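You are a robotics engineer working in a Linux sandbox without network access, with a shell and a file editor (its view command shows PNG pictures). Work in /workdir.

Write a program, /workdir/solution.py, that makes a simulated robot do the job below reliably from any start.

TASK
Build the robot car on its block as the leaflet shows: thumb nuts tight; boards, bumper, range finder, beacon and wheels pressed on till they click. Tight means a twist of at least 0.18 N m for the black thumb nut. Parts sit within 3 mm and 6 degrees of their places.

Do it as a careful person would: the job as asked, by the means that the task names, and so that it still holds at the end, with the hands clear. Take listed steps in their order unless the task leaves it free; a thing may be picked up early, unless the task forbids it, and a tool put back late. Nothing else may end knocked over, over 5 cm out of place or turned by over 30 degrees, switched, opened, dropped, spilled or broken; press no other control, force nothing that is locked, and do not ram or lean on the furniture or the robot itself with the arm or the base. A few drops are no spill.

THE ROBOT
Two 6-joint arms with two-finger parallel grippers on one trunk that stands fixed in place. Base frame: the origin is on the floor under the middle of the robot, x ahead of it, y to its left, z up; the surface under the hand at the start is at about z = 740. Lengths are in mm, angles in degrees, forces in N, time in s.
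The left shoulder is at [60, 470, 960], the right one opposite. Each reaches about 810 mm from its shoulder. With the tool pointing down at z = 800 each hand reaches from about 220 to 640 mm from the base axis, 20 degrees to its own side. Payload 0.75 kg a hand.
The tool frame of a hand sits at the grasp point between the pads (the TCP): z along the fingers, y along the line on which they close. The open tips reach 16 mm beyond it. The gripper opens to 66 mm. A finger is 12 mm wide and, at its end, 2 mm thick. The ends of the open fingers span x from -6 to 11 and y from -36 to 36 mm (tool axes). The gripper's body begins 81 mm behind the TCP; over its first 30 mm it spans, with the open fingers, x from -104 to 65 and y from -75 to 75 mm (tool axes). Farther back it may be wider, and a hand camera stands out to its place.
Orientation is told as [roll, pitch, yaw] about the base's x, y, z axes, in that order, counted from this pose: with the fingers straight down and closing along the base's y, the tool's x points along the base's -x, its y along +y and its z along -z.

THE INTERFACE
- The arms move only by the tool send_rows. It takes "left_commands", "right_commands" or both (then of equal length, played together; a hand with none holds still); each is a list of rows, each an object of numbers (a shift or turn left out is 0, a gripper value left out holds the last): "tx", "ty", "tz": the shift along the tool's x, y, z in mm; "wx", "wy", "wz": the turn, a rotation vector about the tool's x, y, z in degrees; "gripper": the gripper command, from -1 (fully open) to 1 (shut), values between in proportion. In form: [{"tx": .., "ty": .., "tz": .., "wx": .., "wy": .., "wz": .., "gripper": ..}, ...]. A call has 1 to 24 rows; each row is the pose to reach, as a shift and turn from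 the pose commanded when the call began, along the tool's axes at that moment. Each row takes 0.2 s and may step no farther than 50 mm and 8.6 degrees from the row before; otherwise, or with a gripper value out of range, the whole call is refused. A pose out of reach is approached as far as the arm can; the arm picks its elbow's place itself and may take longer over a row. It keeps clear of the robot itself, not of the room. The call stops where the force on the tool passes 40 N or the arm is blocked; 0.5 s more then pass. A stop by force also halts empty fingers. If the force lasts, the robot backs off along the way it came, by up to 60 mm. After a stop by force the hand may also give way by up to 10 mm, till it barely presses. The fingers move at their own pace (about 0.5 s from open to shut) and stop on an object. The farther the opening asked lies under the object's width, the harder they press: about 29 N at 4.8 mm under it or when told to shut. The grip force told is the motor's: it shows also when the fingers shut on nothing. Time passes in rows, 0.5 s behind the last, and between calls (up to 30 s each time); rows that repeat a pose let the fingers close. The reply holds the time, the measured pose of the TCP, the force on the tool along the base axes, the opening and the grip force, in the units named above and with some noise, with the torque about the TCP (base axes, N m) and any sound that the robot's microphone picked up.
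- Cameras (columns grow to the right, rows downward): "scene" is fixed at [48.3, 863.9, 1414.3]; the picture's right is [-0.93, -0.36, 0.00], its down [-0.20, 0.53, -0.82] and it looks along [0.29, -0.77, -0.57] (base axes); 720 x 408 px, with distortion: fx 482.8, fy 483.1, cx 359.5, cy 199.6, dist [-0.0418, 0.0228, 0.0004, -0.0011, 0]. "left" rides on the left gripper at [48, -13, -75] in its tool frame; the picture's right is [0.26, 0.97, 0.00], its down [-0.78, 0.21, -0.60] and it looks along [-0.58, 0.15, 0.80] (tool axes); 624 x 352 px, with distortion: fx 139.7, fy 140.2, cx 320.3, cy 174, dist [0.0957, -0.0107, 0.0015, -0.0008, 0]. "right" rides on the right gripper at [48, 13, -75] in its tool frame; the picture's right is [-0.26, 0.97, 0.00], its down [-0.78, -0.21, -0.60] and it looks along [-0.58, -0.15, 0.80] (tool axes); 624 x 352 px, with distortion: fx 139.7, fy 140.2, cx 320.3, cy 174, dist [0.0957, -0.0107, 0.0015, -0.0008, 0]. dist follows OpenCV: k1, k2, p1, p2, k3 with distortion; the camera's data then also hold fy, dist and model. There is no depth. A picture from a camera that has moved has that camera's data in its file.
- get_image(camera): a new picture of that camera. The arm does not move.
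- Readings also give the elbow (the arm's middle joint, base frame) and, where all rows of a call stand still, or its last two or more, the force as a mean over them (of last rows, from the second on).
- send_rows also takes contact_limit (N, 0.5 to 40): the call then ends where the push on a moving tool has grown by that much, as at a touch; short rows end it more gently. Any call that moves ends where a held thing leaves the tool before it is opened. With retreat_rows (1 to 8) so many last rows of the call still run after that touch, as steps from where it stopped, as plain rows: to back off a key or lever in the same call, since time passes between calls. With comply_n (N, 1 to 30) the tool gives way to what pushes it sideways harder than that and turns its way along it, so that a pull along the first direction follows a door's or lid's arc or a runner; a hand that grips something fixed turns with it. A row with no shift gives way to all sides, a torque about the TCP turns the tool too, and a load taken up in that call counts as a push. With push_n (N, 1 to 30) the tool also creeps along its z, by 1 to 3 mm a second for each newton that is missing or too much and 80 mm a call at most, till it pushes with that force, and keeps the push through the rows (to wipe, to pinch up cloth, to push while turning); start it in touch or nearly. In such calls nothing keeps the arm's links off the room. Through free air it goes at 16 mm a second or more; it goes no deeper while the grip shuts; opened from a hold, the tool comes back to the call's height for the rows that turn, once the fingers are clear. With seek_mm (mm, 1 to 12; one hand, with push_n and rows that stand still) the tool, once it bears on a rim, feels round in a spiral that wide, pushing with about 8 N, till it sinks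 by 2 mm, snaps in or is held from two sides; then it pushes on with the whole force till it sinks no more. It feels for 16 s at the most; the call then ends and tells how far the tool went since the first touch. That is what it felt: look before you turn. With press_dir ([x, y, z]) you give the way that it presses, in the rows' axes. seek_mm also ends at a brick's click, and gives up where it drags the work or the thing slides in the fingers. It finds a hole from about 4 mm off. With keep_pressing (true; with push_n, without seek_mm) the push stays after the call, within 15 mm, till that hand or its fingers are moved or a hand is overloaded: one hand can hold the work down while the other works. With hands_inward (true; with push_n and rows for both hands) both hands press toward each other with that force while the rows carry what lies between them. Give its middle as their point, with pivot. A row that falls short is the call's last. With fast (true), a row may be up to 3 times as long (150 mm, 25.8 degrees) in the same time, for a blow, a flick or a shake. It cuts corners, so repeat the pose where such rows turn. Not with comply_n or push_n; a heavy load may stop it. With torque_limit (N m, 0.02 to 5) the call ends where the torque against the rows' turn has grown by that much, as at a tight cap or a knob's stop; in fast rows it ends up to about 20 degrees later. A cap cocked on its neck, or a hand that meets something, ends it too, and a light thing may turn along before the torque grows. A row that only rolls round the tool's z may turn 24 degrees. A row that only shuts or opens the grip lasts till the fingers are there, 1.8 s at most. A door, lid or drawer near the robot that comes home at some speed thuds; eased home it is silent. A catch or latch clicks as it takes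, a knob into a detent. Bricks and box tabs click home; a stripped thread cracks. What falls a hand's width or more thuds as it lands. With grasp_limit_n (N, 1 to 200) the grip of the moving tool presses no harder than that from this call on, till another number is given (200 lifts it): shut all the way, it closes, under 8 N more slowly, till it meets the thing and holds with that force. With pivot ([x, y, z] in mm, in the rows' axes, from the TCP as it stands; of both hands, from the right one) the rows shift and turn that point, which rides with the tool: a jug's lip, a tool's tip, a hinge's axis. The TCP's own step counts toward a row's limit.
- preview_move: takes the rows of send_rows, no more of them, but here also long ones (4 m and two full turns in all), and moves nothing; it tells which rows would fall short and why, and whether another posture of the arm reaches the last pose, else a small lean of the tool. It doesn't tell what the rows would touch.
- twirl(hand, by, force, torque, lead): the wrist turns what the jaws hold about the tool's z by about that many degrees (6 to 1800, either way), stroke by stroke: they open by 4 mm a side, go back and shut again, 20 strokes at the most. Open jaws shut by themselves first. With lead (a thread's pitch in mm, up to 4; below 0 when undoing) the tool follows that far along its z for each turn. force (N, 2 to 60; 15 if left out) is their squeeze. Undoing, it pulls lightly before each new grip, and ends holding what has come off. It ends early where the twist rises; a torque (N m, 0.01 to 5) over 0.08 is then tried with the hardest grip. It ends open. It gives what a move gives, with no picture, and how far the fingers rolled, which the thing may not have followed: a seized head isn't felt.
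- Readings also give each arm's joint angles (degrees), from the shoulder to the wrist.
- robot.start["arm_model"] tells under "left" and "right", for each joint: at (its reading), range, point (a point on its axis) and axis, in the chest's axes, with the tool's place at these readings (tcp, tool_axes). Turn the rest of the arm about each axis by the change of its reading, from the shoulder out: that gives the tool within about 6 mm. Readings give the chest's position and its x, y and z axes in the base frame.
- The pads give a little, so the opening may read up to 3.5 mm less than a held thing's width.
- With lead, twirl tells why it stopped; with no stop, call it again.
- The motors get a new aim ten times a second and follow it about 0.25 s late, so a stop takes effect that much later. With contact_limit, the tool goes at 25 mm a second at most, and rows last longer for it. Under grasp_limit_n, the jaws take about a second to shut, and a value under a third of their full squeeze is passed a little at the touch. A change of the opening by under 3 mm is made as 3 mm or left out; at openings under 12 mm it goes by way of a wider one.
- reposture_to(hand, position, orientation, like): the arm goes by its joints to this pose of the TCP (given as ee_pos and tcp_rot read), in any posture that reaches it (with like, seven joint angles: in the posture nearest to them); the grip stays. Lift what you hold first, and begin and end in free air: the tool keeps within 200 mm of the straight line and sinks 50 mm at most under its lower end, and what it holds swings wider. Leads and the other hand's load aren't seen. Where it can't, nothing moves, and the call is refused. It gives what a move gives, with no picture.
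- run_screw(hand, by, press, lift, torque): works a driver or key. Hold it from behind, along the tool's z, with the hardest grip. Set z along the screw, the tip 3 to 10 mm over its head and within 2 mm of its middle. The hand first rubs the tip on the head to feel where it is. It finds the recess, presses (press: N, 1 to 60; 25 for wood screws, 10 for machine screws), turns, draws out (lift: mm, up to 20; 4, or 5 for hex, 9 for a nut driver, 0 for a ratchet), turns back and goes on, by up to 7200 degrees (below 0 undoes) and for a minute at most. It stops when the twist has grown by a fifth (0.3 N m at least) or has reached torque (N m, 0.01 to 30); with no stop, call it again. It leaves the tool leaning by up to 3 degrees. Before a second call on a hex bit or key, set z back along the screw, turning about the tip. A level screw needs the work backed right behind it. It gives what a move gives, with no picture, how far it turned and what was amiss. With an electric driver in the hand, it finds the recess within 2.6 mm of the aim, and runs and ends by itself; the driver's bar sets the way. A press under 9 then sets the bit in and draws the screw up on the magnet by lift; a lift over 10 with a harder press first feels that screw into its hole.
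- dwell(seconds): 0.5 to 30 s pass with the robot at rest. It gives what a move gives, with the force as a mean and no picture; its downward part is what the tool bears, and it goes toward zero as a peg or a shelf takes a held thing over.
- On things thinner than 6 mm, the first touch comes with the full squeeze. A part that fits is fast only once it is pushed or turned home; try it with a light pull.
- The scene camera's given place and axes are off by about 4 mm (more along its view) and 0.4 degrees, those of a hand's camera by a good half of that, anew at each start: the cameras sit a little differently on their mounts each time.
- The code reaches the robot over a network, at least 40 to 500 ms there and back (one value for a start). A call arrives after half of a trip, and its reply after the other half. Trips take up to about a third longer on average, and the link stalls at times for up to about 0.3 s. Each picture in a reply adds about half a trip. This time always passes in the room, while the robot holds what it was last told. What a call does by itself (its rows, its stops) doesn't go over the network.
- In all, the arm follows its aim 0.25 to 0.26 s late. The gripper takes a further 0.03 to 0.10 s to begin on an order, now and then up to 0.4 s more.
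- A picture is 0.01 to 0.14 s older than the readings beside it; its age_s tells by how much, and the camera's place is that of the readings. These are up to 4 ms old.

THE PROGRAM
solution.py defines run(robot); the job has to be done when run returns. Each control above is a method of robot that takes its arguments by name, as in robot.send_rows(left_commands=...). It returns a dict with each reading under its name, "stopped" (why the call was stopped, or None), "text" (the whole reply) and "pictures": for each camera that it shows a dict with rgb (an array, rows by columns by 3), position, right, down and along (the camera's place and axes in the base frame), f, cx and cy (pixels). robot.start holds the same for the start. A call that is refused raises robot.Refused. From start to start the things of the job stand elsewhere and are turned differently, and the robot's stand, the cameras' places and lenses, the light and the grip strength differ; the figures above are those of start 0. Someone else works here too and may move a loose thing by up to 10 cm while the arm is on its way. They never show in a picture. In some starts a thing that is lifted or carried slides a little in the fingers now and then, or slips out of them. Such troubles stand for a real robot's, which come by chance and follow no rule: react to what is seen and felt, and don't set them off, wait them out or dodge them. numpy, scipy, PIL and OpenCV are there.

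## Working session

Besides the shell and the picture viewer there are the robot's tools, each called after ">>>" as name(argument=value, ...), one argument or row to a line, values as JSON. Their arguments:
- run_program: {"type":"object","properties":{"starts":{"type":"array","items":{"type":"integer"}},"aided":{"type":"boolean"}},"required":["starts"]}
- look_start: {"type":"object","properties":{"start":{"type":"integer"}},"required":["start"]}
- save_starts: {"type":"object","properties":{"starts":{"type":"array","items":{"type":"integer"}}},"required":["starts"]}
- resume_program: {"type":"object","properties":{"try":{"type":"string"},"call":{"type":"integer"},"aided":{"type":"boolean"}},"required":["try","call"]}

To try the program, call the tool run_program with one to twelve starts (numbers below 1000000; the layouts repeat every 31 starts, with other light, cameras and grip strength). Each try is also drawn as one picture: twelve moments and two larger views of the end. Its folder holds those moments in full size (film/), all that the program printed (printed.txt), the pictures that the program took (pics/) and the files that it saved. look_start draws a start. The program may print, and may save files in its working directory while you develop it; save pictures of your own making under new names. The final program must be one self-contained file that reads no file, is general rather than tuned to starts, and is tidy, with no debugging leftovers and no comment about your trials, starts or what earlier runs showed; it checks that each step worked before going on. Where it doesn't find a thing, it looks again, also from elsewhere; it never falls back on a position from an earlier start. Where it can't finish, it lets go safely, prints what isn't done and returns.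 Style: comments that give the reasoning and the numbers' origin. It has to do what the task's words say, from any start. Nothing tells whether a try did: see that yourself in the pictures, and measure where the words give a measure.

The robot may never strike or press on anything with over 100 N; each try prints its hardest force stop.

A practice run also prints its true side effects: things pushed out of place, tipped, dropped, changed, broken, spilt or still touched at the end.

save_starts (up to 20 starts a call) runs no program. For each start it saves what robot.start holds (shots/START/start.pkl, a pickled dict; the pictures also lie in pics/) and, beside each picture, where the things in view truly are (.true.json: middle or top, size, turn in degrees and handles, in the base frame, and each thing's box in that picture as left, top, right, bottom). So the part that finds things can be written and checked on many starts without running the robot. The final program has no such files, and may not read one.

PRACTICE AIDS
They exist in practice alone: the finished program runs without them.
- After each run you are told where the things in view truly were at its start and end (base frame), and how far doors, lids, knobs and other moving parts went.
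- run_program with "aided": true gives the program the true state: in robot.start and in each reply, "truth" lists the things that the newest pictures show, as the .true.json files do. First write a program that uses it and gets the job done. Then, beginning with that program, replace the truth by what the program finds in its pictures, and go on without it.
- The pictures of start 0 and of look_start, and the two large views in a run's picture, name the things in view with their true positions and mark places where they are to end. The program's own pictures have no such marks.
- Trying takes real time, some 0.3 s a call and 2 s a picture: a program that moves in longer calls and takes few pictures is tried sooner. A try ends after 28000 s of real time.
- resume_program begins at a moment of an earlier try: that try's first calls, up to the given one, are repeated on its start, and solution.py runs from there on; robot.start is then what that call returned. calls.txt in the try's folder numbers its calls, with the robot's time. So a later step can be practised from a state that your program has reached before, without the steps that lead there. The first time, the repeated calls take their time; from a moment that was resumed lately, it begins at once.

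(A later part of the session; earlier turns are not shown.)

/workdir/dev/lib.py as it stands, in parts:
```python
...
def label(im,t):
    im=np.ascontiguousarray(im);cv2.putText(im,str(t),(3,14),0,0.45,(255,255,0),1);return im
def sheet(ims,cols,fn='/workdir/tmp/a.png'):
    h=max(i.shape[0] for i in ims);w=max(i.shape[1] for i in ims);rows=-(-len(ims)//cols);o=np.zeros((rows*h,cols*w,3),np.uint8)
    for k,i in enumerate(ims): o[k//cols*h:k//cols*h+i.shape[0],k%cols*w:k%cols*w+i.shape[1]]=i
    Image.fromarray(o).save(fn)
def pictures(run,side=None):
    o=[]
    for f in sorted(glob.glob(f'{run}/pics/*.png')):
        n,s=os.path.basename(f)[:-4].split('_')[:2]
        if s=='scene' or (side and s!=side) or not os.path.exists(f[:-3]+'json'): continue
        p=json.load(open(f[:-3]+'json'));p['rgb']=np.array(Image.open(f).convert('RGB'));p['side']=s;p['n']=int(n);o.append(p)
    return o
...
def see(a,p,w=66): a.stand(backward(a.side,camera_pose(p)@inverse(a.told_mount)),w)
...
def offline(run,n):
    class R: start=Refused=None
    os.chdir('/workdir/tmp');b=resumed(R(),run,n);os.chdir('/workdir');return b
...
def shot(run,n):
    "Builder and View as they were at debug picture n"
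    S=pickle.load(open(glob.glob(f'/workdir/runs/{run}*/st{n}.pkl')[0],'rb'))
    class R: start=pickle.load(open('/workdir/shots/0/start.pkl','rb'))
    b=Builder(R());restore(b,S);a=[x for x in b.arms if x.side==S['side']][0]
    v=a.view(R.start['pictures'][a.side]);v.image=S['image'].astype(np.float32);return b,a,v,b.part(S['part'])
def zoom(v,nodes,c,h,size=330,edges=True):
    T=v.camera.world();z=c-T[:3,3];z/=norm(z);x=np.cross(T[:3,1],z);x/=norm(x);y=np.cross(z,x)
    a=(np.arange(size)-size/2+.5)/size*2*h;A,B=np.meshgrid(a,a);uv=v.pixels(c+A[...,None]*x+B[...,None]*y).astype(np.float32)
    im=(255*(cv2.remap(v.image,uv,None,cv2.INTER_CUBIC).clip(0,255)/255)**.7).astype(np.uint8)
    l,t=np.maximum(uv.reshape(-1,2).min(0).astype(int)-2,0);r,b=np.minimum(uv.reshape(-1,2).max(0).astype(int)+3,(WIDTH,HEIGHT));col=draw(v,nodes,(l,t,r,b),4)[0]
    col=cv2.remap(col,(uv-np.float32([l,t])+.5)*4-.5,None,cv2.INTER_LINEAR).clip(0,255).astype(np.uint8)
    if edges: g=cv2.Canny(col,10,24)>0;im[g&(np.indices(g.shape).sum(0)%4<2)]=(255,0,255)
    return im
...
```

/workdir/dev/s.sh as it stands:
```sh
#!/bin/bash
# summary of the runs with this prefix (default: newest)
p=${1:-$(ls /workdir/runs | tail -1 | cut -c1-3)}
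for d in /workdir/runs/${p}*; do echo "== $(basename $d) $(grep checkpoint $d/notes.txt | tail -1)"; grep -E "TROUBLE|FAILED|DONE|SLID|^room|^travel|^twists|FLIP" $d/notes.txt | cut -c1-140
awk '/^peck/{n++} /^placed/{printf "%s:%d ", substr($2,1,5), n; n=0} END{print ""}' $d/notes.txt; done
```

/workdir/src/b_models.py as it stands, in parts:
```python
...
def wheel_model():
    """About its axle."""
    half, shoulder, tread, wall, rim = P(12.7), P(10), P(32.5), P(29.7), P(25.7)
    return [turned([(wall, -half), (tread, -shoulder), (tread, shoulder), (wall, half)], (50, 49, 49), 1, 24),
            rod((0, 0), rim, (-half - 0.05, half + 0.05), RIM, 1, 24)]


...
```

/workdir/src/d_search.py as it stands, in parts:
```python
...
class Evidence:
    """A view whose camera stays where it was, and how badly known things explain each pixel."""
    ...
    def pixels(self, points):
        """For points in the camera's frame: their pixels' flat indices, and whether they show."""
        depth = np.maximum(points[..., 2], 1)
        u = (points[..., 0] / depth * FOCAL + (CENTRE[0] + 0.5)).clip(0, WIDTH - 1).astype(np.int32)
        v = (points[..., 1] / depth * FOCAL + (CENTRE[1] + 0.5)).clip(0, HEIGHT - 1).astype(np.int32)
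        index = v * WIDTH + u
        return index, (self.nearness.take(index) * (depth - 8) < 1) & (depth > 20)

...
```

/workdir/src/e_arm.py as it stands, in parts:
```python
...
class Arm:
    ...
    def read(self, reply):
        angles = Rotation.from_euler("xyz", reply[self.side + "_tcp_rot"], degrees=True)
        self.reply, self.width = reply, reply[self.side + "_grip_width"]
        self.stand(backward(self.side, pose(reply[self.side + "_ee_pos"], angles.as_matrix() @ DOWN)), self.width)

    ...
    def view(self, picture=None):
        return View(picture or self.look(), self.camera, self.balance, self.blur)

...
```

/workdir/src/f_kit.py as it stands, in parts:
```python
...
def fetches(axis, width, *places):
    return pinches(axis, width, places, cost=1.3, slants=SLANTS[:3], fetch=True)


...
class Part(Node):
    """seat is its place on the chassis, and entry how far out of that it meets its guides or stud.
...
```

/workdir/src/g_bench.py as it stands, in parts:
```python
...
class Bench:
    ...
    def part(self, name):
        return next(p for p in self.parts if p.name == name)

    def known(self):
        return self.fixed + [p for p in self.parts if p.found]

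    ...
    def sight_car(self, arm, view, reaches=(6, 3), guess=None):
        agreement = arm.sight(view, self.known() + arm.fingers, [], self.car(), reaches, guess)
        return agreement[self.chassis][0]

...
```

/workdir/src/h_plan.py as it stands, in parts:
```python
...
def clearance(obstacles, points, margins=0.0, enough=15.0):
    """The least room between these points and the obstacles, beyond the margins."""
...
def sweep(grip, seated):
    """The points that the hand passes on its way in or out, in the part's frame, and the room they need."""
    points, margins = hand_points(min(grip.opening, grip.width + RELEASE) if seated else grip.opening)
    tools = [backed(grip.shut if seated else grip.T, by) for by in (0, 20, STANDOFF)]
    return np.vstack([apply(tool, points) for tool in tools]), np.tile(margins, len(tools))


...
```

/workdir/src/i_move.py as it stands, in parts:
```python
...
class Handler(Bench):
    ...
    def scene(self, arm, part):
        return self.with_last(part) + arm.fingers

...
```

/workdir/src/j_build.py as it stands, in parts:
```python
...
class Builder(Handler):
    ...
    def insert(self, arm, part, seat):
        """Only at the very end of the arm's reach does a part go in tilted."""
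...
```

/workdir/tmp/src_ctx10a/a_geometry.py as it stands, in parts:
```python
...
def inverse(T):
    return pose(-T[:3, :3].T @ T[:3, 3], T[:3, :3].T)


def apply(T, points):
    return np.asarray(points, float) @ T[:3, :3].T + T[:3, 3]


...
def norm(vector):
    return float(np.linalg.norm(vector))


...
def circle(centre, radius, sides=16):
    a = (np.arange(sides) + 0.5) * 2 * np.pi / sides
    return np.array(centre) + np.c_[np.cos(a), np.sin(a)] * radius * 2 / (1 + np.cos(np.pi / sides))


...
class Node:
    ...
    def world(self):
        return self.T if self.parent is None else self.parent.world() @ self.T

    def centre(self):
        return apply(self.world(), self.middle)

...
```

>>> run_program(
  starts=[11,14,15],
)

```text
start 11: the program ran to its end; ended at 2319 s after 1085 calls; force stops 0; side effects: none; picture: runs/053_start11/film.png
truly, at the start (base frame, mm): drive motor middle [631.0, 76.0, 751.0], turned 174.0 degrees; drive motor middle [568.0, -180.0, 751.0], turned 5.0 degrees; motor clamp middle [275.0, 123.0, 749.0], turned -54.0 degrees; cell pack middle [626.0, 305.0, 755.0], turned -75.0 degrees; short spacer middle [568.0, 44.0, 746.0], turned 168.0 degrees; long spacer middle [365.0, -171.0, 760.0], turned -41.0 degrees; car deck middle [528.0, -452.0, 771.0], turned -78.0 degrees; purple battery middle [690.0, 174.0, 763.0], turned -121.0 degrees; kit wheel middle [616.0, 145.0, 773.0], turned 121.0 degrees; kit wheel middle [597.0, -243.0, 773.0], turned 81.0 degrees; driver board middle [262.0, 22.0, 755.0], turned -79.0 degrees; bumper middle [488.0, 180.0, 750.0], turned -34.0 degrees; black thumb nut middle [334.0, 23.0, 747.0], turned 4.0 degrees; black thumb nut middle [469.0, -210.0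, 747.0], turned 6.0 degrees; kit breadboard middle [391.0, 107.0, 745.0], turned 109.0 degrees; controller board middle [496.0, -289.0, 750.0], turned 60.0 degrees
truly, at the end (base frame, mm): drive motor middle [570.0, -5.0, 795.0], turned 20.0 degrees; drive motor middle [569.0, -95.0, 795.0], turned 163.0 degrees; motor clamp middle [586.0, -50.0, 809.0], turned -90.0 degrees; cell pack middle [517.0, -51.0, 799.0], turned -90.0 degrees; long spacer middle [437.0, -50.0, 804.0], turned 77.0 degrees; car deck middle [512.0, -50.0, 834.0], turned -90.0 degrees; purple battery middle [613.0, -51.0, 850.0], turned 90.0 degrees; kit wheel middle [591.0, 19.0, 795.0], turned 0.0 degrees; kit wheel middle [590.0, -120.0, 795.0], turned 0.0 degrees; driver board middle [471.0, -50.0, 799.0], turned -90.0 degrees; bumper middle [408.0, -50.0, 794.0], turned -91.0 degrees; black thumb nut middle [587.0, -50.0, 834.0], turned -93.0 degrees; black thumb nut middle [437.0, -50.0, 835.0], turned -39.0 degrees; kit breadboard middle [476.0, -50.0, 832.0], turned -90.0 degrees; controller board middle [539.0, -52.0, 837.0], turned -91.0 degrees; range finder middle [408.0, -50.0, 842.0], turned -91.0 degrees
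Trouble: the left motor fell out of the jaws.
Trouble: the left wheel fell out of the jaws.
Trouble: the jaws didn't get the left wheel.
Trouble: the jaws didn't get the left wheel.
The car is built.

start 14: the program ran to its end; ended at 1885 s after 902 calls; force stops 0; side effects: none; picture: runs/053_start14/film.png
truly, at the start (base frame, mm): drive motor middle [479.0, 241.0, 751.0], turned -165.0 degrees; drive motor middle [593.0, -70.0, 751.0], turned 14.0 degrees; motor clamp middle [288.0, 378.0, 749.0], turned -163.0 degrees; cell pack middle [362.0, 233.0, 755.0], turned -44.0 degrees; short spacer middle [521.0, 389.0, 746.0], turned 129.0 degrees; long spacer middle [431.0, -83.0, 760.0], turned -150.0 degrees; car deck middle [550.0, -274.0, 771.0], turned -93.0 degrees; purple battery middle [570.0, 418.0, 763.0], turned 19.0 degrees; kit wheel middle [593.0, 286.0, 773.0], turned 92.0 degrees; kit wheel middle [583.0, -152.0, 773.0], turned 105.0 degrees; driver board middle [461.0, 308.0, 755.0], turned -8.0 degrees; bumper middle [495.0, 163.0, 750.0], turned 28.0 degrees; black thumb nut middle [376.0, -335.0, 747.0], turned 157.0 degrees; black thumb nut middle [415.0, 165.0, 747.0], turned -128.0 degrees; kit breadboard middle [486.0, -91.0, 745.0], turned -84.0 degrees; controller board middle [348.0, -97.0, 750.0], turned 77.0 degrees
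truly, at the end (base frame, mm): drive motor middle [569.0, 95.0, 795.0], turned 13.0 degrees; drive motor middle [569.0, 6.0, 795.0], turned 162.0 degrees; motor clamp middle [586.0, 50.0, 809.0], turned -91.0 degrees; long spacer middle [436.0, 51.0, 804.0], turned -108.0 degrees; car deck middle [511.0, 51.0, 834.0], turned -90.0 degrees; purple battery middle [613.0, 51.0, 850.0], turned 90.0 degrees; kit wheel middle [590.0, 120.0, 795.0], turned -179.0 degrees; kit wheel middle [590.0, -19.0, 795.0], turned 0.0 degrees; driver board middle [470.0, 51.0, 799.0], turned -90.0 degrees; bumper middle [407.0, 51.0, 794.0], turned -90.0 degrees; black thumb nut middle [586.0, 51.0, 834.0], turned 136.0 degrees; kit breadboard middle [475.0, 51.0, 832.0], turned -90.0 degrees; controller board middle [538.0, 50.0, 837.0], turned -90.0 degrees; deck rest middle [544.0, -274.0, 750.0], turned -93.0 degrees
Trouble: the deck fell out of the jaws.
The car is built.

start 15: the program ran to its end; ended at 1947 s after 858 calls; force stops 0; side effects: none; picture: runs/053_start15/film.png
truly, at the start (base frame, mm): drive motor middle [595.0, 194.0, 751.0], turned -157.0 degrees; drive motor middle [563.0, -42.0, 751.0], turned 2.0 degrees; motor clamp middle [673.0, 360.0, 749.0], turned -135.0 degrees; cell pack middle [297.0, 171.0, 755.0], turned 122.0 degrees; short spacer middle [490.0, 172.0, 746.0], turned 162.0 degrees; long spacer middle [334.0, -113.0, 760.0], turned -54.0 degrees; car deck middle [612.0, -328.0, 771.0], turned -120.0 degrees; purple battery middle [385.0, 135.0, 763.0], turned 164.0 degrees; kit wheel middle [499.0, 317.0, 773.0], turned 75.0 degrees; kit wheel middle [596.0, -154.0, 773.0], turned 86.0 degrees; driver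 board middle [356.0, 341.0, 755.0], turned 53.0 degrees; bumper middle [471.0, 455.0, 750.0], turned -83.0 degrees; black thumb nut middle [337.0, -161.0, 747.0], turned 38.0 degrees; black thumb nut middle [337.0, -30.0, 747.0], turned 166.0 degrees; kit breadboard middle [428.0, -75.0, 745.0], turned -125.0 degrees; controller board middle [513.0, -176.0, 750.0], turned -92.0 degrees
truly, at the end (base frame, mm): drive motor middle [569.0, 94.0, 795.0], turned 17.0 degrees; drive motor middle [569.0, 4.0, 795.0], turned 168.0 degrees; motor clamp middle [586.0, 49.0, 809.0], turned 92.0 degrees; cell pack middle [517.0, 50.0, 799.0], turned -90.0 degrees; long spacer middle [436.0, 50.0, 804.0], turned -12.0 degrees; car deck middle [511.0, 50.0, 834.0], turned -90.0 degrees; purple battery middle [612.0, 50.0, 850.0], turned -90.0 degrees; kit wheel middle [591.0, 119.0, 795.0], turned 180.0 degrees; kit wheel middle [591.0, -20.0, 795.0], turned 0.0 degrees; driver board middle [471.0, 50.0, 799.0], turned -90.0 degrees; bumper middle [408.0, 50.0, 794.0], turned -91.0 degrees; black thumb nut middle [587.0, 49.0, 834.0], turned -44.0 degrees; black thumb nut middle [437.0, 50.0, 835.0], turned 149.0 degrees; kit breadboard middle [476.0, 50.0, 832.0], turned -91.0 degrees; controller board middle [539.0, 49.0, 837.0], turned -90.0 degrees; range finder middle [407.0, 50.0, 842.0], turned -90.0 degrees
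Trouble: the left motor isn't where it was.
Trouble: the right motor has slid too far in the jaws.
The car is built.
```

```bash
cd /workdir; dev/s.sh 053; grep -h review runs/053*/notes.txt | cut -c1-300
```

```text
== 053_start11 == checkpoint 1074 right wheel
TROUBLE the left motor fell out of the jaws
travel right 0.17 10.19 [259.  26. 779.] [467. -47. 823.]
twists [0.   0.   0.03 0.01 0.03 0.12 0.44 0.47]
twists [ 0.    0.    0.01  0.    0.04  0.06  0.03  0.    0.03  0.04  0.    0.04  0.    0.01 -0.02  0.05 -0.02  0.03  0.    0.02  0.04  0.09 
FLIP -21.17
SLID left wheel 0.61 [0.71 0.85] [ 0.08 -0.17 -1.5  -3.41  0.39 -0.13] 25.60
SLID left wheel 0.41 [0.43 0.59] [ 0.31 -0.17  1.62 -3.43  3.58  2.51] 26.40
SLID left wheel 0.25 [0.37 0.57] [ 0.37 -0.05  1.66 -5.03  4.88  2.65] 26.80
TROUBLE the left wheel fell out of the jaws
TROUBLE the jaws didn't get the left wheel
TROUBLE the jaws didn't get the left wheel
travel left 0.17 15.64 [296.  46. 833.] [565.  44. 834.]
DONE
left:1 right:1 cell:1 motor:1 bumpe:1 drive:1 long:1 short:2 deck:1 front:1 front:0 rear:2 rear:0 contr:1 bread:3 batte:1 beaco:1 range:2 left:14 right:1 
== 053_start14 == checkpoint 891 right wheel
SLID left motor 0.11 [0.47 0.39] [ 1.95 -0.01  3.98 -0.01  0.66 -0.21] 17.20
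travel left 0.12 9.47 [455. 312. 781.] [464.  56. 822.]
TROUBLE the deck fell out of the jaws
twists [ 0.    0.    0.03  0.03  0.    0.01  0.01  0.01  0.04  0.02  0.03  0.    0.01  0.02  0.    0.05 -0.01  0.02  0.05  0.39  0.44]
twists [ 0.    0.   -0.04 -0.02 -0.01  0.01  0.01  0.11  0.12  0.27  0.2   0.27]
DONE
left:1 right:2 cell:1 motor:1 bumpe:1 drive:1 long:1 short:1 deck:1 front:1 front:0 rear:4 rear:0 contr:1 bread:1 batte:12 beaco:1 range:1 left:1 right:1 
== 053_start15 == checkpoint 847 right wheel
TROUBLE the left motor isn't where it was
room 5.71 [ 50.87  70.04  28.33 -35.03  56.59  67.19]
room 5.66 [ 50.95  70.71  26.95 -34.89  57.55  66.84]
TROUBLE the right motor has slid too far in the jaws
travel left 0.15 9.88 [358. 335. 781.] [464.  48. 823.]
twists [ 0.    0.    0.04 -0.02  0.    0.12  0.38  0.39]
twists [ 0.    0.    0.03  0.    0.05 -0.01  0.    0.09  0.08  0.1   0.22  0.36  0.37]
SLID breadboard 0.46 [0.56 0.47] [-2.08  0.09 -0.03  0.08 -0.19 -0.26] 42.80
DONE
left:1 right:2 cell:1 motor:1 bumpe:3 drive:1 long:1 short:1 deck:1 front:1 front:0 rear:1 rear:0 contr:1 bread:1 batte:1 beaco:1 range:4 left:1 right:1 
review {'bumper': np.float64(0.57), 'deck': np.float64(0.59), 'front nut': np.float64(0.52), 'rear nut': np.float64(0.73), 'controller board': np.float64(0.68), 'breadboard': np.float64(0.72), 'battery': np.float64(0.6), 'beacon': np.float64(0.51), 'range finder': np.float64(0.61), 'left wheel': np.
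review {'bumper': np.float64(0.37), 'deck': np.float64(0.63), 'front nut': np.float64(0.52), 'rear nut': np.float64(0.71), 'controller board': np.float64(0.69), 'breadboard': np.float64(0.71), 'battery': np.float64(0.53), 'beacon': np.float64(0.62), 'range finder': np.float64(0.59), 'left wheel': np
review {'bumper': np.float64(0.36), 'deck': np.float64(0.59), 'front nut': np.float64(0.53), 'rear nut': np.float64(0.75), 'controller board': np.float64(0.68), 'breadboard': np.float64(0.73), 'battery': np.float64(0.55), 'beacon': np.float64(0.65), 'range finder': np.float64(0.62), 'left wheel': np
```

View /workdir/runs/053_start14/film.png

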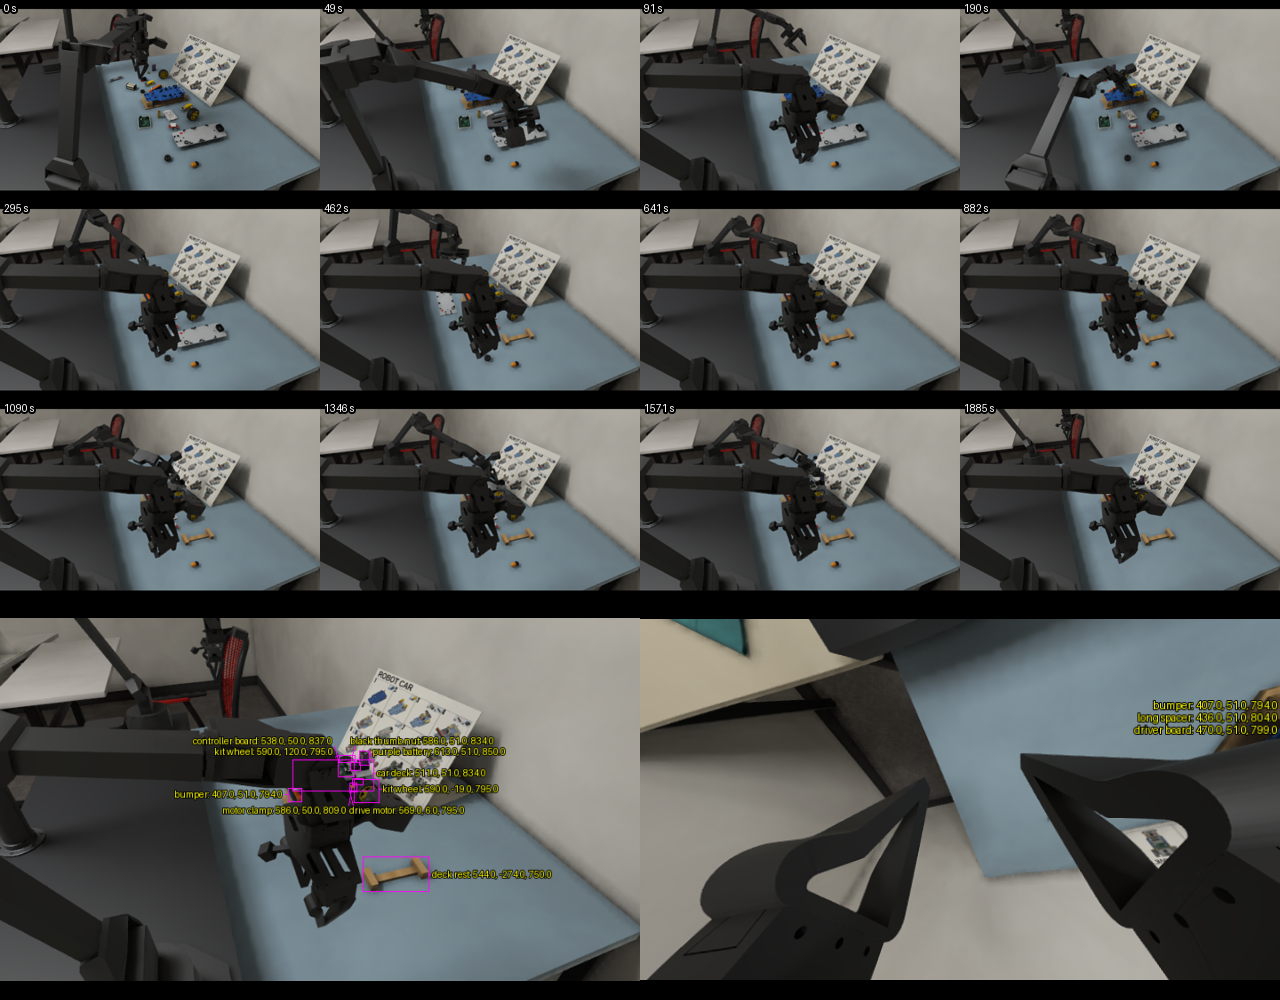

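```bash
cd /workdir && sed -n '/checkpoint.*range finder/,/checkpoint.*left wheel/p' runs/053_start11/notes.txt | grep -v -E "^(glance|examine)" | cut -c1-150
```

```text
== checkpoint 843 range finder
spokes -0.13
leg left wheel left 11.06 True lean [42, 42] [ 0.   0.  29.5] slant 0 
there? left wheel 0.84 else 0.62 0.85 0.04 0.15
  #856 see 0.79/93 block 0.69 tool [0.8 0.0 -0.2 -0.1 -0.0 -0.1] part [-0.4 0.1 -0.7 -0.1 0.0 0.0]
  #858 see 0.80/104 block 0.56 tool [0.2 0.1 -0.0 -0.0 0.0 0.0] part [-0.1 -0.0 0.1 0.2 -0.0 -0.1]
gripping left wheel [ 1.11 -1.52  2.59]
width 25.60 25.40
SLID left wheel 0.61 [0.71 0.85] [ 0.08 -0.17 -1.5  -3.41  0.39 -0.13] 25.60
  #868 see 0.84/103 deck 0.73 tool [0.2 0.1 -0.2 -0.0 0.0 -0.0] part [-0.0 -0.0 0.1 0.0 0.0 -0.1]
  #871 see 0.61/97 contr 0.34 tool [-0.3 -0.2 0.5 0.1 -0.2 0.1] part [1.3 -0.1 0.2 -0.1 -1.7 0.2]
  #873 see 0.66/98 contr 0.34 tool [0.1 -0.1 0.2 -0.1 -0.1 0.0] part [0.5 -0.1 0.1 -0.1 -0.8 0.1]
peck [0 0 0] [1.03 0.84 1.71]
press 9 0 None [-3.7, 20.6, 0.3]
press 13 0 stopped in row 3 (left hand): the arm was blocked; the comma [0.1, -0.6, 0.4]
  #878 see 0.57/100 contr 0.24 tool [-0.1 0.5 -0.5 0.1 -0.0 0.0] part [-1.3 0.6 -0.2 0.6 2.0 -1.2]
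peck [0 0 0] [2.23 0.07 3.54]
peck [1.02 0.59 0.  ] [2.76 0.37 4.37]
  #887 see 0.66/105 contr 0.20 tool [0.4 -0.0 -0.5 0.0 -0.0 -0.2] part [-0.5 0.1 -0.1 0.1 0.7 -0.2]
peck [-1.02 -0.59  0.  ] [ 0.56 -0.43  1.07]
press 9 0 None [8.8, 6.7, 0.5]
press 13 0 stopped in row 4 (left hand): the arm was blocked; the comma [-15.0, 16.1, -1.7]
SLID left wheel 0.41 [0.43 0.59] [ 0.31 -0.17  1.62 -3.43  3.58  2.51] 26.40
  #892 see 0.63/104 contr 0.10 tool [0.3 0.5 -0.1 -0.0 -0.0 -0.0] part [-0.1 -0.0 0.0 -0.0 0.1 -0.1]
peck [0.   1.18 0.  ] [0.75 0.91 0.77]
peck [-0.   -1.18  0.  ] [2.13 0.38 4.15]
  #901 see 0.71/111 contr 0.21 tool [-0.1 0.3 -0.4 0.1 -0.0 -0.1] part [-0.2 -0.1 -0.0 -0.1 0.3 0.0]
peck [-1.02  0.59  0.  ] [0.94 0.67 1.13]
peck [ 1.02 -0.59  0.  ] [1.13 0.23 0.79]
press 9 0 None [3.3, 11.8, -2.3]
press 13 0 stopped in row 4 (left hand): the arm was blocked; the comma [-2.5, 4.0, -1.3]
SLID left wheel 0.25 [0.37 0.57] [ 0.37 -0.05  1.66 -5.03  4.88  2.65] 26.80
  #909 see 0.63/114 contr 0.22 tool [0.2 0.5 -0.3 0.1 -0.0 -0.1] part [-0.2 -0.1 0.1 -0.1 0.5 -0.1]
peck [0 0 1] [0.74 0.48 0.18]
  #915 see 0.64/119 contr 0.20 tool [0.1 0.1 -0.2 0.1 -0.1 -0.0] part [-0.0 -0.0 -0.0 -0.0 0.0 0.0]
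peck [ 0  0 -1] [ 3.42 -0.54  3.68]
peck [ 2.06  0.6  -1.  ] [ 6.14 -0.58  4.45]
peck [-1.8   1.16  0.  ] [2.06 2.8  6.67]
press 9 0 None [-4.5, 21.1, -1.3]
press 13 0 stopped in row 5 (left hand): the held thing left the tool;  [-3.3, 3.5, -0.7]
  #926 see 0.13/52 contr 0.18 tool [-0.5 0.4 -0.4 0.1 0.0 0.0] part [0.0 -0.0 0.1 -0.0 0.1 -0.0]
TROUBLE the left wheel fell out of the jaws
spokes 6.33
lies left wheel True [579. 112. 753.] [ 0. -1.  0.] -0.14
leg left wheel left 16.25 False lean [30, 60] [ 0.  0. 19.] slant 0 
there? left wheel 0.66 else 0.56 0.66 0.08 0.00
  #948 see 0.61/168 chass 0.22 tool [-0.3 0.2 0.2 -0.0 -0.0 -0.0] part [0.2 0.0 -0.5 -0.0 1.1 -0.0]
  #950 see 0.60/193 block 0.33 tool [-0.0 -0.0 -0.1 0.0 0.0 -0.0] part [-0.0 0.1 -0.1 -0.1 -0.0 -0.0]
gripping left wheel [ 0.46 -0.14  0.08]
width 59.60 57.00
TROUBLE the jaws didn't get the left wheel
spokes 6.52
lies left wheel True [581. 113. 753.] [ 0. -1.  0.] -0.12
leg left wheel left 16.27 False lean [36, 54] [ 0.  0. 19.] slant 0 
there? left wheel 0.65 else 0.54 0.64 0.04 0.01
  #975 see 0.60/161 chass 0.23 tool [-0.0 0.1 0.5 0.0 -0.0 -0.0] part [0.1 0.0 0.0 -0.1 -0.3 -0.0]
  #977 see 0.56/180 block 0.35 tool [-0.1 -0.0 -0.1 0.0 0.0 -0.0] part [-0.2 0.1 0.2 -0.0 0.3 -0.0]
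gripping left wheel [-1.13 -0.37  0.02]
width 0.00 57.00
TROUBLE the jaws didn't get the left wheel
spokes 3.53
lies left wheel True [604. 108. 753.] [ 0. -1.  0.] -0.21
leg left wheel left 16.34 False lean [30, 60] [ 0.  0. 19.] slant 0 
there? left wheel 0.62 else 0.58 0.63 0.04 0.01
  #1005 see 0.57/165 chass 0.19 tool [-0.4 0.0 -0.1 0.0 -0.0 -0.1] part [0.0 0.0 -0.6 -0.0 -0.4 -0.0]
  #1007 see 0.58/195 block 0.40 tool [0.1 0.2 0.0 -0.0 0.0 0.0] part [0.1 -0.0 -0.2 -0.1 -0.0 -0.0]
gripping left wheel [ 0.39 -0.19 -0.54]
width 58.60 57.00
  #1012 see 0.53/193 block 0.40 tool [-0.2 0.1 -0.0 0.0 0.0 -0.0] part [0.1 0.3 -0.4 0.1 -0.0 -0.0]
  #1015 see 0.55/170 block 0.49 tool [-0.6 -0.2 0.1 0.0 -0.1 -0.1] part [0.0 0.2 0.0 -0.4 -0.0 0.1]
  #1020 see 0.55/141 block 0.53 tool [0.1 -0.1 0.2 0.0 0.0 -0.0] part [0.2 1.4 0.1 -0.1 0.0 -0.0]
leg left wheel left 7.48 True lean [6, 42] [ 0.   0.  29.5] slant 0 
there? left wheel 0.84 else 0.67 0.84 0.02 0.02
  #1023 see 0.82/92 range 0.26 tool [0.3 -0.4 0.5 0.1 -0.0 -0.0] part [-0.3 -0.5 -0.1 -0.0 -0.0 -0.0]
  #1025 see 0.76/103 block 0.19 tool [-0.0 -0.1 0.1 0.0 -0.1 0.0] part [0.2 -0.1 0.1 -0.0 0.0 0.1]
gripping left wheel [0.37 0.21 0.42]
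width 25.60 25.40
  #1030 see 0.72/106 block 0.18 tool [0.3 -0.0 0.1 0.0 -0.0 0.0] part [-0.0 0.4 0.0 0.4 -0.1 -0.3]
travel left 0.17 15.64 [296.  46. 833.] [565.  44. 834.]
  #1033 see 0.70/104 contr 0.12 tool [-0.3 0.6 0.2 0.0 -0.1 -0.1] part [-0.2 0.0 0.0 0.0 0.4 -0.0]
  #1035 see 0.67/104 contr 0.15 tool [-0.0 0.2 0.1 0.0 0.0 -0.0] part [-0.1 0.0 0.0 0.0 0.2 0.0]
peck [0 0 0] [2.37 3.04 6.05]
peck [0 0 0] [1.31 0.65 4.54]
press 9 1 None [8.9, 5.8, 0.3]
  #1045 see 0.63/93 contr 0.36 tool [0.3 0.7 -0.7 0.1 -0.1 -0.1] part [0.3 0.3 -0.1 0.1 -0.0 0.2]
placed left wheel 0.63 else 0.64 -0.02 0.00
== checkpoint 1045 left wheel
```

```bash
cd /workdir && python - <<'E'
exec(open('dev/lib.py').read())
ims=[]
for n in (856,868,873,887,1035,1045):
    b,a,v,p=shot('053_start11',n)
    ims.append(label(zoom(v,b.scene(a,p),p.centre(),55,400,True),n))
    print(n,p.world()[:3,1].round(2),apply(inverse(a.tool.T),p.centre()).round(1),a.q.round())
sheet(ims,3)
E
```

```text
856 [ 0.51 -0.86 -0.  ] [13.   0.6 87.9] [-46.  60.  45.  38.  74.  90.]
868 [ 0.47 -0.88  0.04] [12.5  1.4 39.6] [-43.  62.  43.  39.  71.  93.]
873 [-0.01  1.    0.  ] [10.7  1.3 40. ] [-46.  58.  47.  31.  50. -61.]
887 [ 0.  1. -0.] [12.5  1.9 39.7] [-46.  57.  49.  34.  48. -65.]
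1035 [-0.01  1.   -0.  ] [12.5  0.5 41.1] [-47.  61.  43.  34.  54. -64.]
1045 [-0.  1. -0.] [14.4  1.3 85.9] [-49.  55.  47.  31.  57. -64.]
```

View /workdir/tmp/a.png

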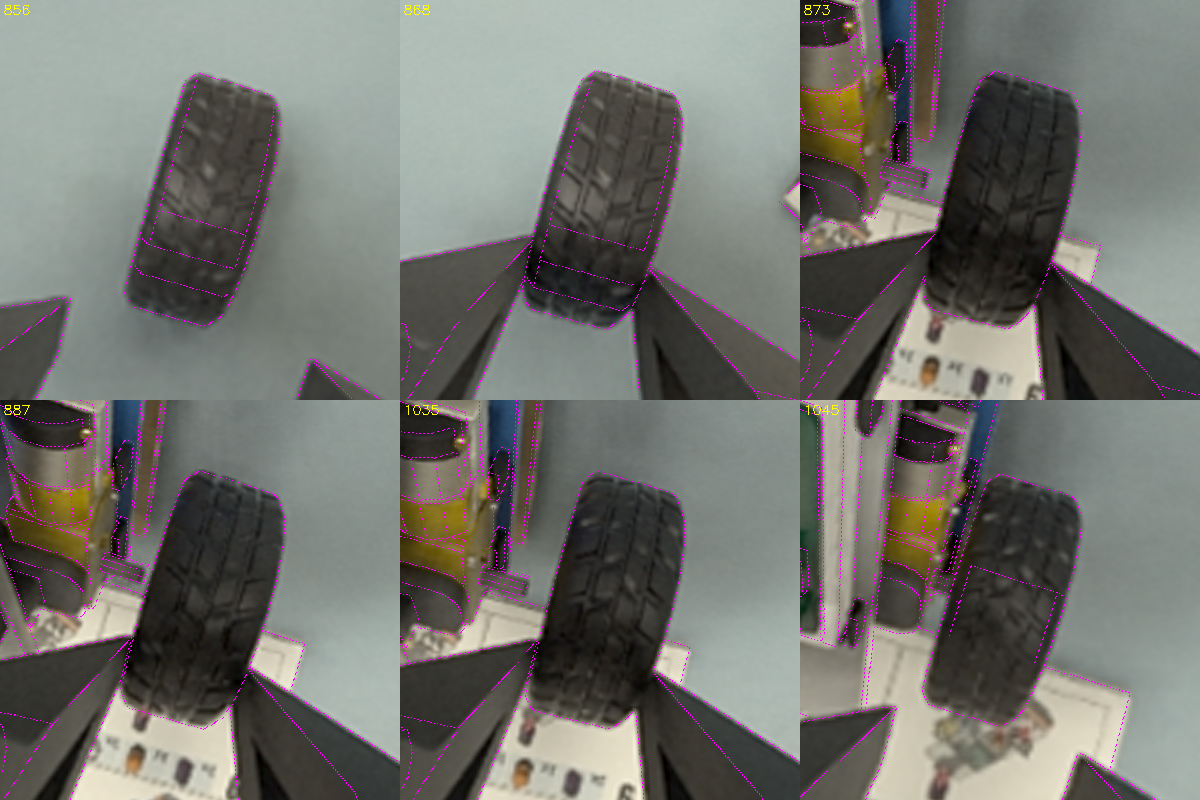

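```bash
cd /workdir && grep -h -E "^spokes" runs/05[1-3]*/notes.txt | tr '\n' ' '; python - <<'E'
exec(open('dev/lib.py').read())
b=offline('053_start11',843);p=b.part('left wheel')
ims=[]
for pic in pictures('runs/053_start11'):
    if 843<pic['n']<856:
        a=[x for x in b.arms if x.side==pic['side']][0];see(a,pic);v=a.view(pic);b.sight_car(a,v)
        e=Evidence(v,b.known(),a.fingers)
        eye = apply(inverse(p.T), e.view.camera.T[:3, 3]);face = Y * np.sign(eye[1]) * 11
        ring = apply(p.T, np.insert(circle((0, 0), 15, 40), 1, 0, axis=1) + face)
        index, shows = e.pixels(apply(inverse(e.view.camera.T), ring))
        power = np.abs(np.fft.rfft(e.view.image.sum(2).take(index))) ** 2
        sq=(eye - face) @ face / 11 / norm(eye - face)
        print(pic['n'],eye.round(),shows.mean(),round(sq,2),round(power[5] / (power[2:12].sum() + 1),2))
        ims.append(label(zoom(v,b.scene(a,p),p.centre(),50,300,True),pic['n']))
print(p.T.round(2))
sheet(ims,4)
E
```

```text
spokes 0.38 spokes -19.80 spokes -0.16 spokes 20.42 spokes 18.84 spokes 18.37 spokes 16.15 spokes 16.25 spokes -0.13 spokes 6.33 spokes 6.52 spokes 3.53 spokes 1.41 spokes 1.51 spokes 1.77 spokes 1.13 spokes 1.68 845 [-388.  -27.   41.] 0.0 0.04 0.03Traceback (most recent call last):
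  File "<stdin>", line 14, in <module>
  File "<string>", line 56, in zoom
cv2.error: OpenCV(4.12.0) /io/opencv/modules/imgproc/src/imgwarp.cpp:694: error: (-215:Assertion failed) !ssize.empty() in function 'remapBilinear'
```

View /workdir/tmp/a.png

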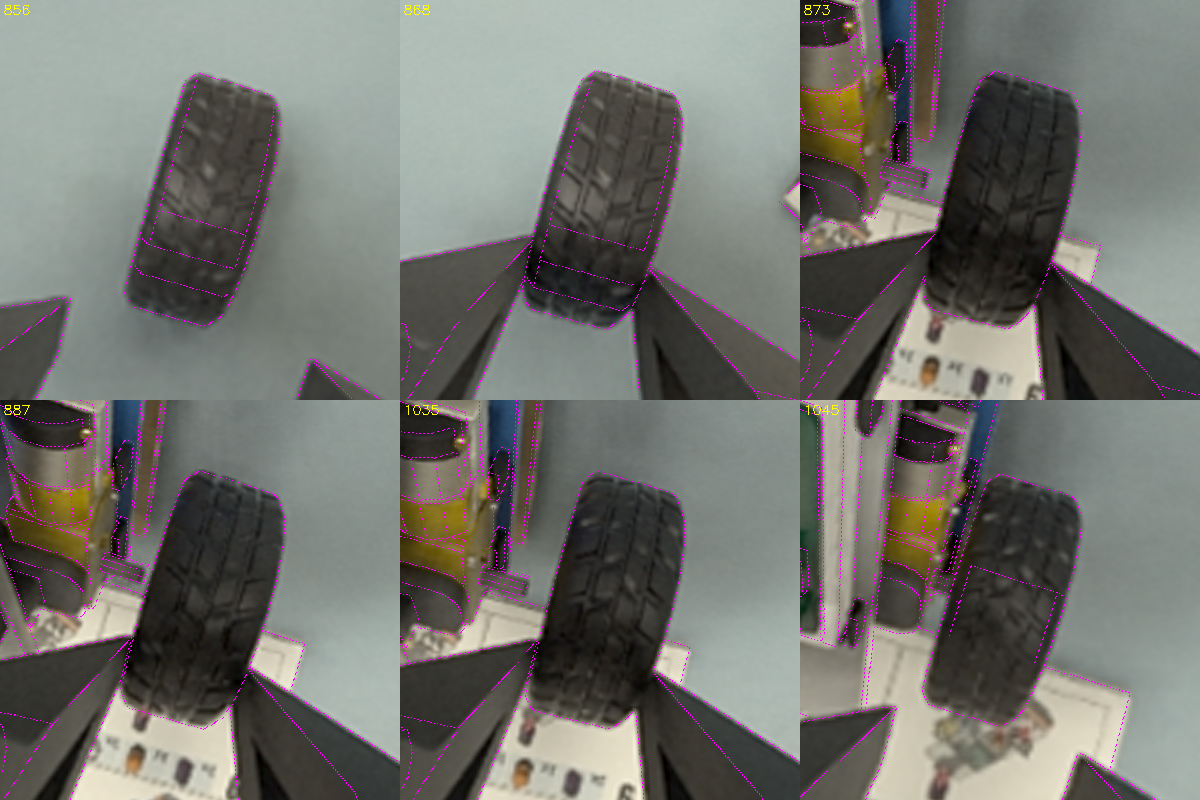

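```bash
cd /workdir && ls runs/053_start11/pics | grep -E "^8[45].*png" | tr '\n' ' '; sed -n '/checkpoint.*range finder/,/^spokes/p' runs/053_start11/notes.txt | head; python - <<'E'
exec(open('dev/lib.py').read())
b=offline('053_start11',843);p=b.part('left wheel')
ims=[]
print(p.T.round(2))
for pic in pictures('runs/053_start11'):
    if 843<pic['n']<856:
        a=[x for x in b.arms if x.side==pic['side']][0];see(a,pic);v=a.view(pic);b.sight_car(a,v)
        e=Evidence(v,b.known(),a.fingers)
        eye = apply(inverse(p.T), e.view.camera.T[:3, 3]);face = Y * np.sign(eye[1]) * 11
        ring = apply(p.T, np.insert(circle((0, 0), 15, 40), 1, 0, axis=1) + face)
        index, shows = e.pixels(apply(inverse(e.view.camera.T), ring))
        power = np.abs(np.fft.rfft(e.view.image.sum(2).take(index))) ** 2
        sq=(eye - face) @ face / 11 / norm(eye - face)
        print(pic['n'],pic['side'],eye.round(),shows.mean(),round(sq,2),round(power[5] / (power[2:12].sum() + 1),2))
        try: ims.append(label(zoom(v,b.scene(a,p),p.centre(),50,300,True),pic['n']))
        except Exception: pass
sheet(ims,4)
E
```

```text
840_right.png 845_right.png 849_right.png 851_right.png 858_right.png == checkpoint 843 range finder
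glance left 0.00 [0. 0. 0. 0. 0. 0.]
glance left 0.00 [-0.09  0.02  0.01 -0.   -0.01 -0.01]
glance left 0.16 [ 0.35 -0.09 -0.35 -0.05 -0.06  0.06]
glance left 0.11 [ 0.05 -0.18 -0.33 -0.11  0.09  0.06]
spokes -0.13
[[  0.85  -0.53   0.   608.48]
 [  0.53   0.85  -0.   148.44]
 [  0.     0.     1.   772.28]
 [  0.     0.     0.     1.  ]]
845 right [-388.  -27.   41.] 0.0 0.04 0.03
849 right [-281. -139.  183.] 0.75 0.36 0.34
851 right [-281. -138.  174.] 0.55 0.36 0.35
```

```bash
cd /workdir && sed -n '/checkpoint.*left wheel/,$p' runs/052_start13/notes.txt | grep -E "^(leg|width|gripping|TROUBLE|spokes|lies|peck|press|INJ|inj)" | cut -c1-130; grep -h -E "spokes|wheel" runs/051*/notes.txt | grep -E "^(leg|width|gripping|TROUBLE|spokes|lies)" | cut -c1-120 | head -20
```

```text
spokes -0.16
leg right wheel right 4.73 True lean [18, 30] [ 0.  0. 27.] slant 0 
gripping right wheel [-0.37 -0.05  0.73]
width 25.50 25.40
TROUBLE the right wheel fell out of the jaws
spokes 20.42
lies right wheel True [ 596. -202.  754.] [ 0. -1. -0.] 0.80
leg right wheel right 12.73 False lean [36, 54] [ 0.  0. 19.] slant 0 
gripping right wheel [-0.45  0.21 -0.76]
width 0.00 57.00
TROUBLE the jaws didn't get the right wheel
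spokes 18.84
lies right wheel True [ 607. -183.  754.] [-0. -1.  0.] 0.75
leg right wheel right 12.77 False lean [42, 48] [ 0.  0. 19.] slant 0 
gripping right wheel [ 0.88 -0.    1.46]
width 0.00 57.00
TROUBLE the jaws didn't get the right wheel
spokes 18.37
lies right wheel True [ 614. -161.  753.] [-0. -1.  0.] 0.72
leg right wheel right 12.83 False lean [42, 48] [ 0.  0. 19.] slant 0 
gripping right wheel [0.23 0.53 0.47]
width 0.00 57.00
TROUBLE the jaws didn't get the right wheel
spokes 16.15
lies right wheel True [ 623. -143.  753.] [ 0. -1. -0.] 0.51
leg right wheel right 12.88 False lean [36, 54] [ 0.  0. 19.] slant 0 
gripping right wheel [-0.53  0.4  -0.24]
width 0.00 57.00
TROUBLE the jaws didn't get the right wheel
spokes 16.25
lies right wheel True [ 637. -127.  753.] [-0. -1.  0.] 0.25
leg right wheel right 12.92 False lean [36, 54] [ 0.  0. 19.] slant 0 
gripping right wheel [-0.94 -0.19 -0.06]
width 54.60 57.00
leg right wheel right 4.26 True lean [6, 30] [ 0.  0. 27.] slant 0 
gripping right wheel [-0.47  0.36  0.2 ]
width 25.50 25.40
peck [0 0 0] [ 1.06  0.08 -0.09]
press 9 0 stopped in row 11 (right hand): the arm was blocked; the com [-9.8, -8.4, -1.9]
peck [0 0 0] [ 2.16 -2.15  5.25]
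peck [1.02 0.59 0.  ] [1.87 0.67 3.63]
peck [-1.02 -0.59  0.  ] [ 1.54 -0.52  4.66]
press 9 0 None [-0.3, -16.5, -0.8]
press 13 1 stopped in row 4 (right hand): the arm was blocked; the comm [-11.1, -8.6, -2.8]
```

```bash
cd /workdir && python - <<'E'
exec(open('dev/lib.py').read())
for w in (57,62.4):
  print(w)
  for r in (11,13,15,17,19):
    p=Part("left wheel", wheel_model(), (78.7, 70, 11), 7, fetches(X,w,(0,0,r)), 0, Y, push=17)
    o=[]
    for g in p.grips:
        if g.slant==0 and g.T[1,2]<-0.6 and g.T[0,1]>0:
            o.append((round(np.degrees(np.arcsin(g.T[2,2]))),round(clearance([p],sweep(g,False)[0],0.,6.),1)))
    print(r,' '.join(f'{a}:{b}' for a,b in sorted(o)))
E
grep -n "fetches(X, 57" src/f_kit.py
```

```text
57
11 -48:1.1 -42:1.0 -36:1.0 -30:0.9 -24:0.9 -18:0.9 -12:0.9 -6:1.0 0:1.0 6:1.1 12:1.1 18:1.1 24:1.1 30:1.1 36:1.1 42:0.8 48:1.0
13 -48:1.6 -42:1.5 -36:1.5 -30:1.5 -24:1.4 -18:1.4 -12:1.5 -6:1.5 0:1.5 6:1.6 12:1.6 18:1.5 24:1.5 30:1.5 36:1.5 42:0.6 48:0.6
15 -48:2.1 -42:2.1 -36:2.0 -30:2.0 -24:2.0 -18:2.0 -12:2.0 -6:2.0 0:2.1 6:2.1 12:2.1 18:1.9 24:1.9 30:1.9 36:1.5 42:0.6 48:0.6
17 -48:2.6 -42:2.6 -36:2.5 -30:2.5 -24:2.5 -18:2.5 -12:2.5 -6:2.5 0:2.6 6:2.6 12:2.6 18:2.4 24:2.3 30:2.1 36:1.5 42:0.6 48:0.6
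19 -48:3.2 -42:3.1 -36:3.0 -30:3.0 -24:3.0 -18:3.0 -12:3.0 -6:3.0 0:3.1 6:3.2 12:3.2 18:3.0 24:2.5 30:2.4 36:1.5 42:0.6 48:0.6
62.4
11 -48:1.1 -42:1.0 -36:1.0 -30:0.9 -24:0.9 -18:0.9 -12:0.9 -6:1.0 0:1.0 6:1.1 12:1.1 18:1.1 24:1.1 30:1.1 36:1.1 42:0.8 48:1.0
13 -48:1.6 -42:1.5 -36:1.5 -30:1.5 -24:1.4 -18:1.4 -12:1.5 -6:1.5 0:1.5 6:1.6 12:1.6 18:1.5 24:1.5 30:1.5 36:1.5 42:0.6 48:0.6
15 -48:2.1 -42:2.1 -36:2.0 -30:2.0 -24:2.0 -18:2.0 -12:2.0 -6:2.0 0:2.1 6:2.1 12:2.1 18:1.9 24:1.9 30:1.9 36:1.5 42:0.6 48:0.6
17 -24:2.5 -18:2.5 -12:2.5 -6:2.5 0:2.6 6:2.6 12:2.6 18:2.4 24:2.3 30:2.1 36:1.5 42:0.6 48:0.6
19 18:3.0 24:2.5 30:2.4 36:1.5 42:0.6 48:0.6
150:    wheel = pinches(Y, 25.4, [(0, 0, 27), (0, 0, 29.5)], kept=0.9) + fetches(X, 57, (0, 0, 19), (0, 4, 19), (0, -4, 19))
```

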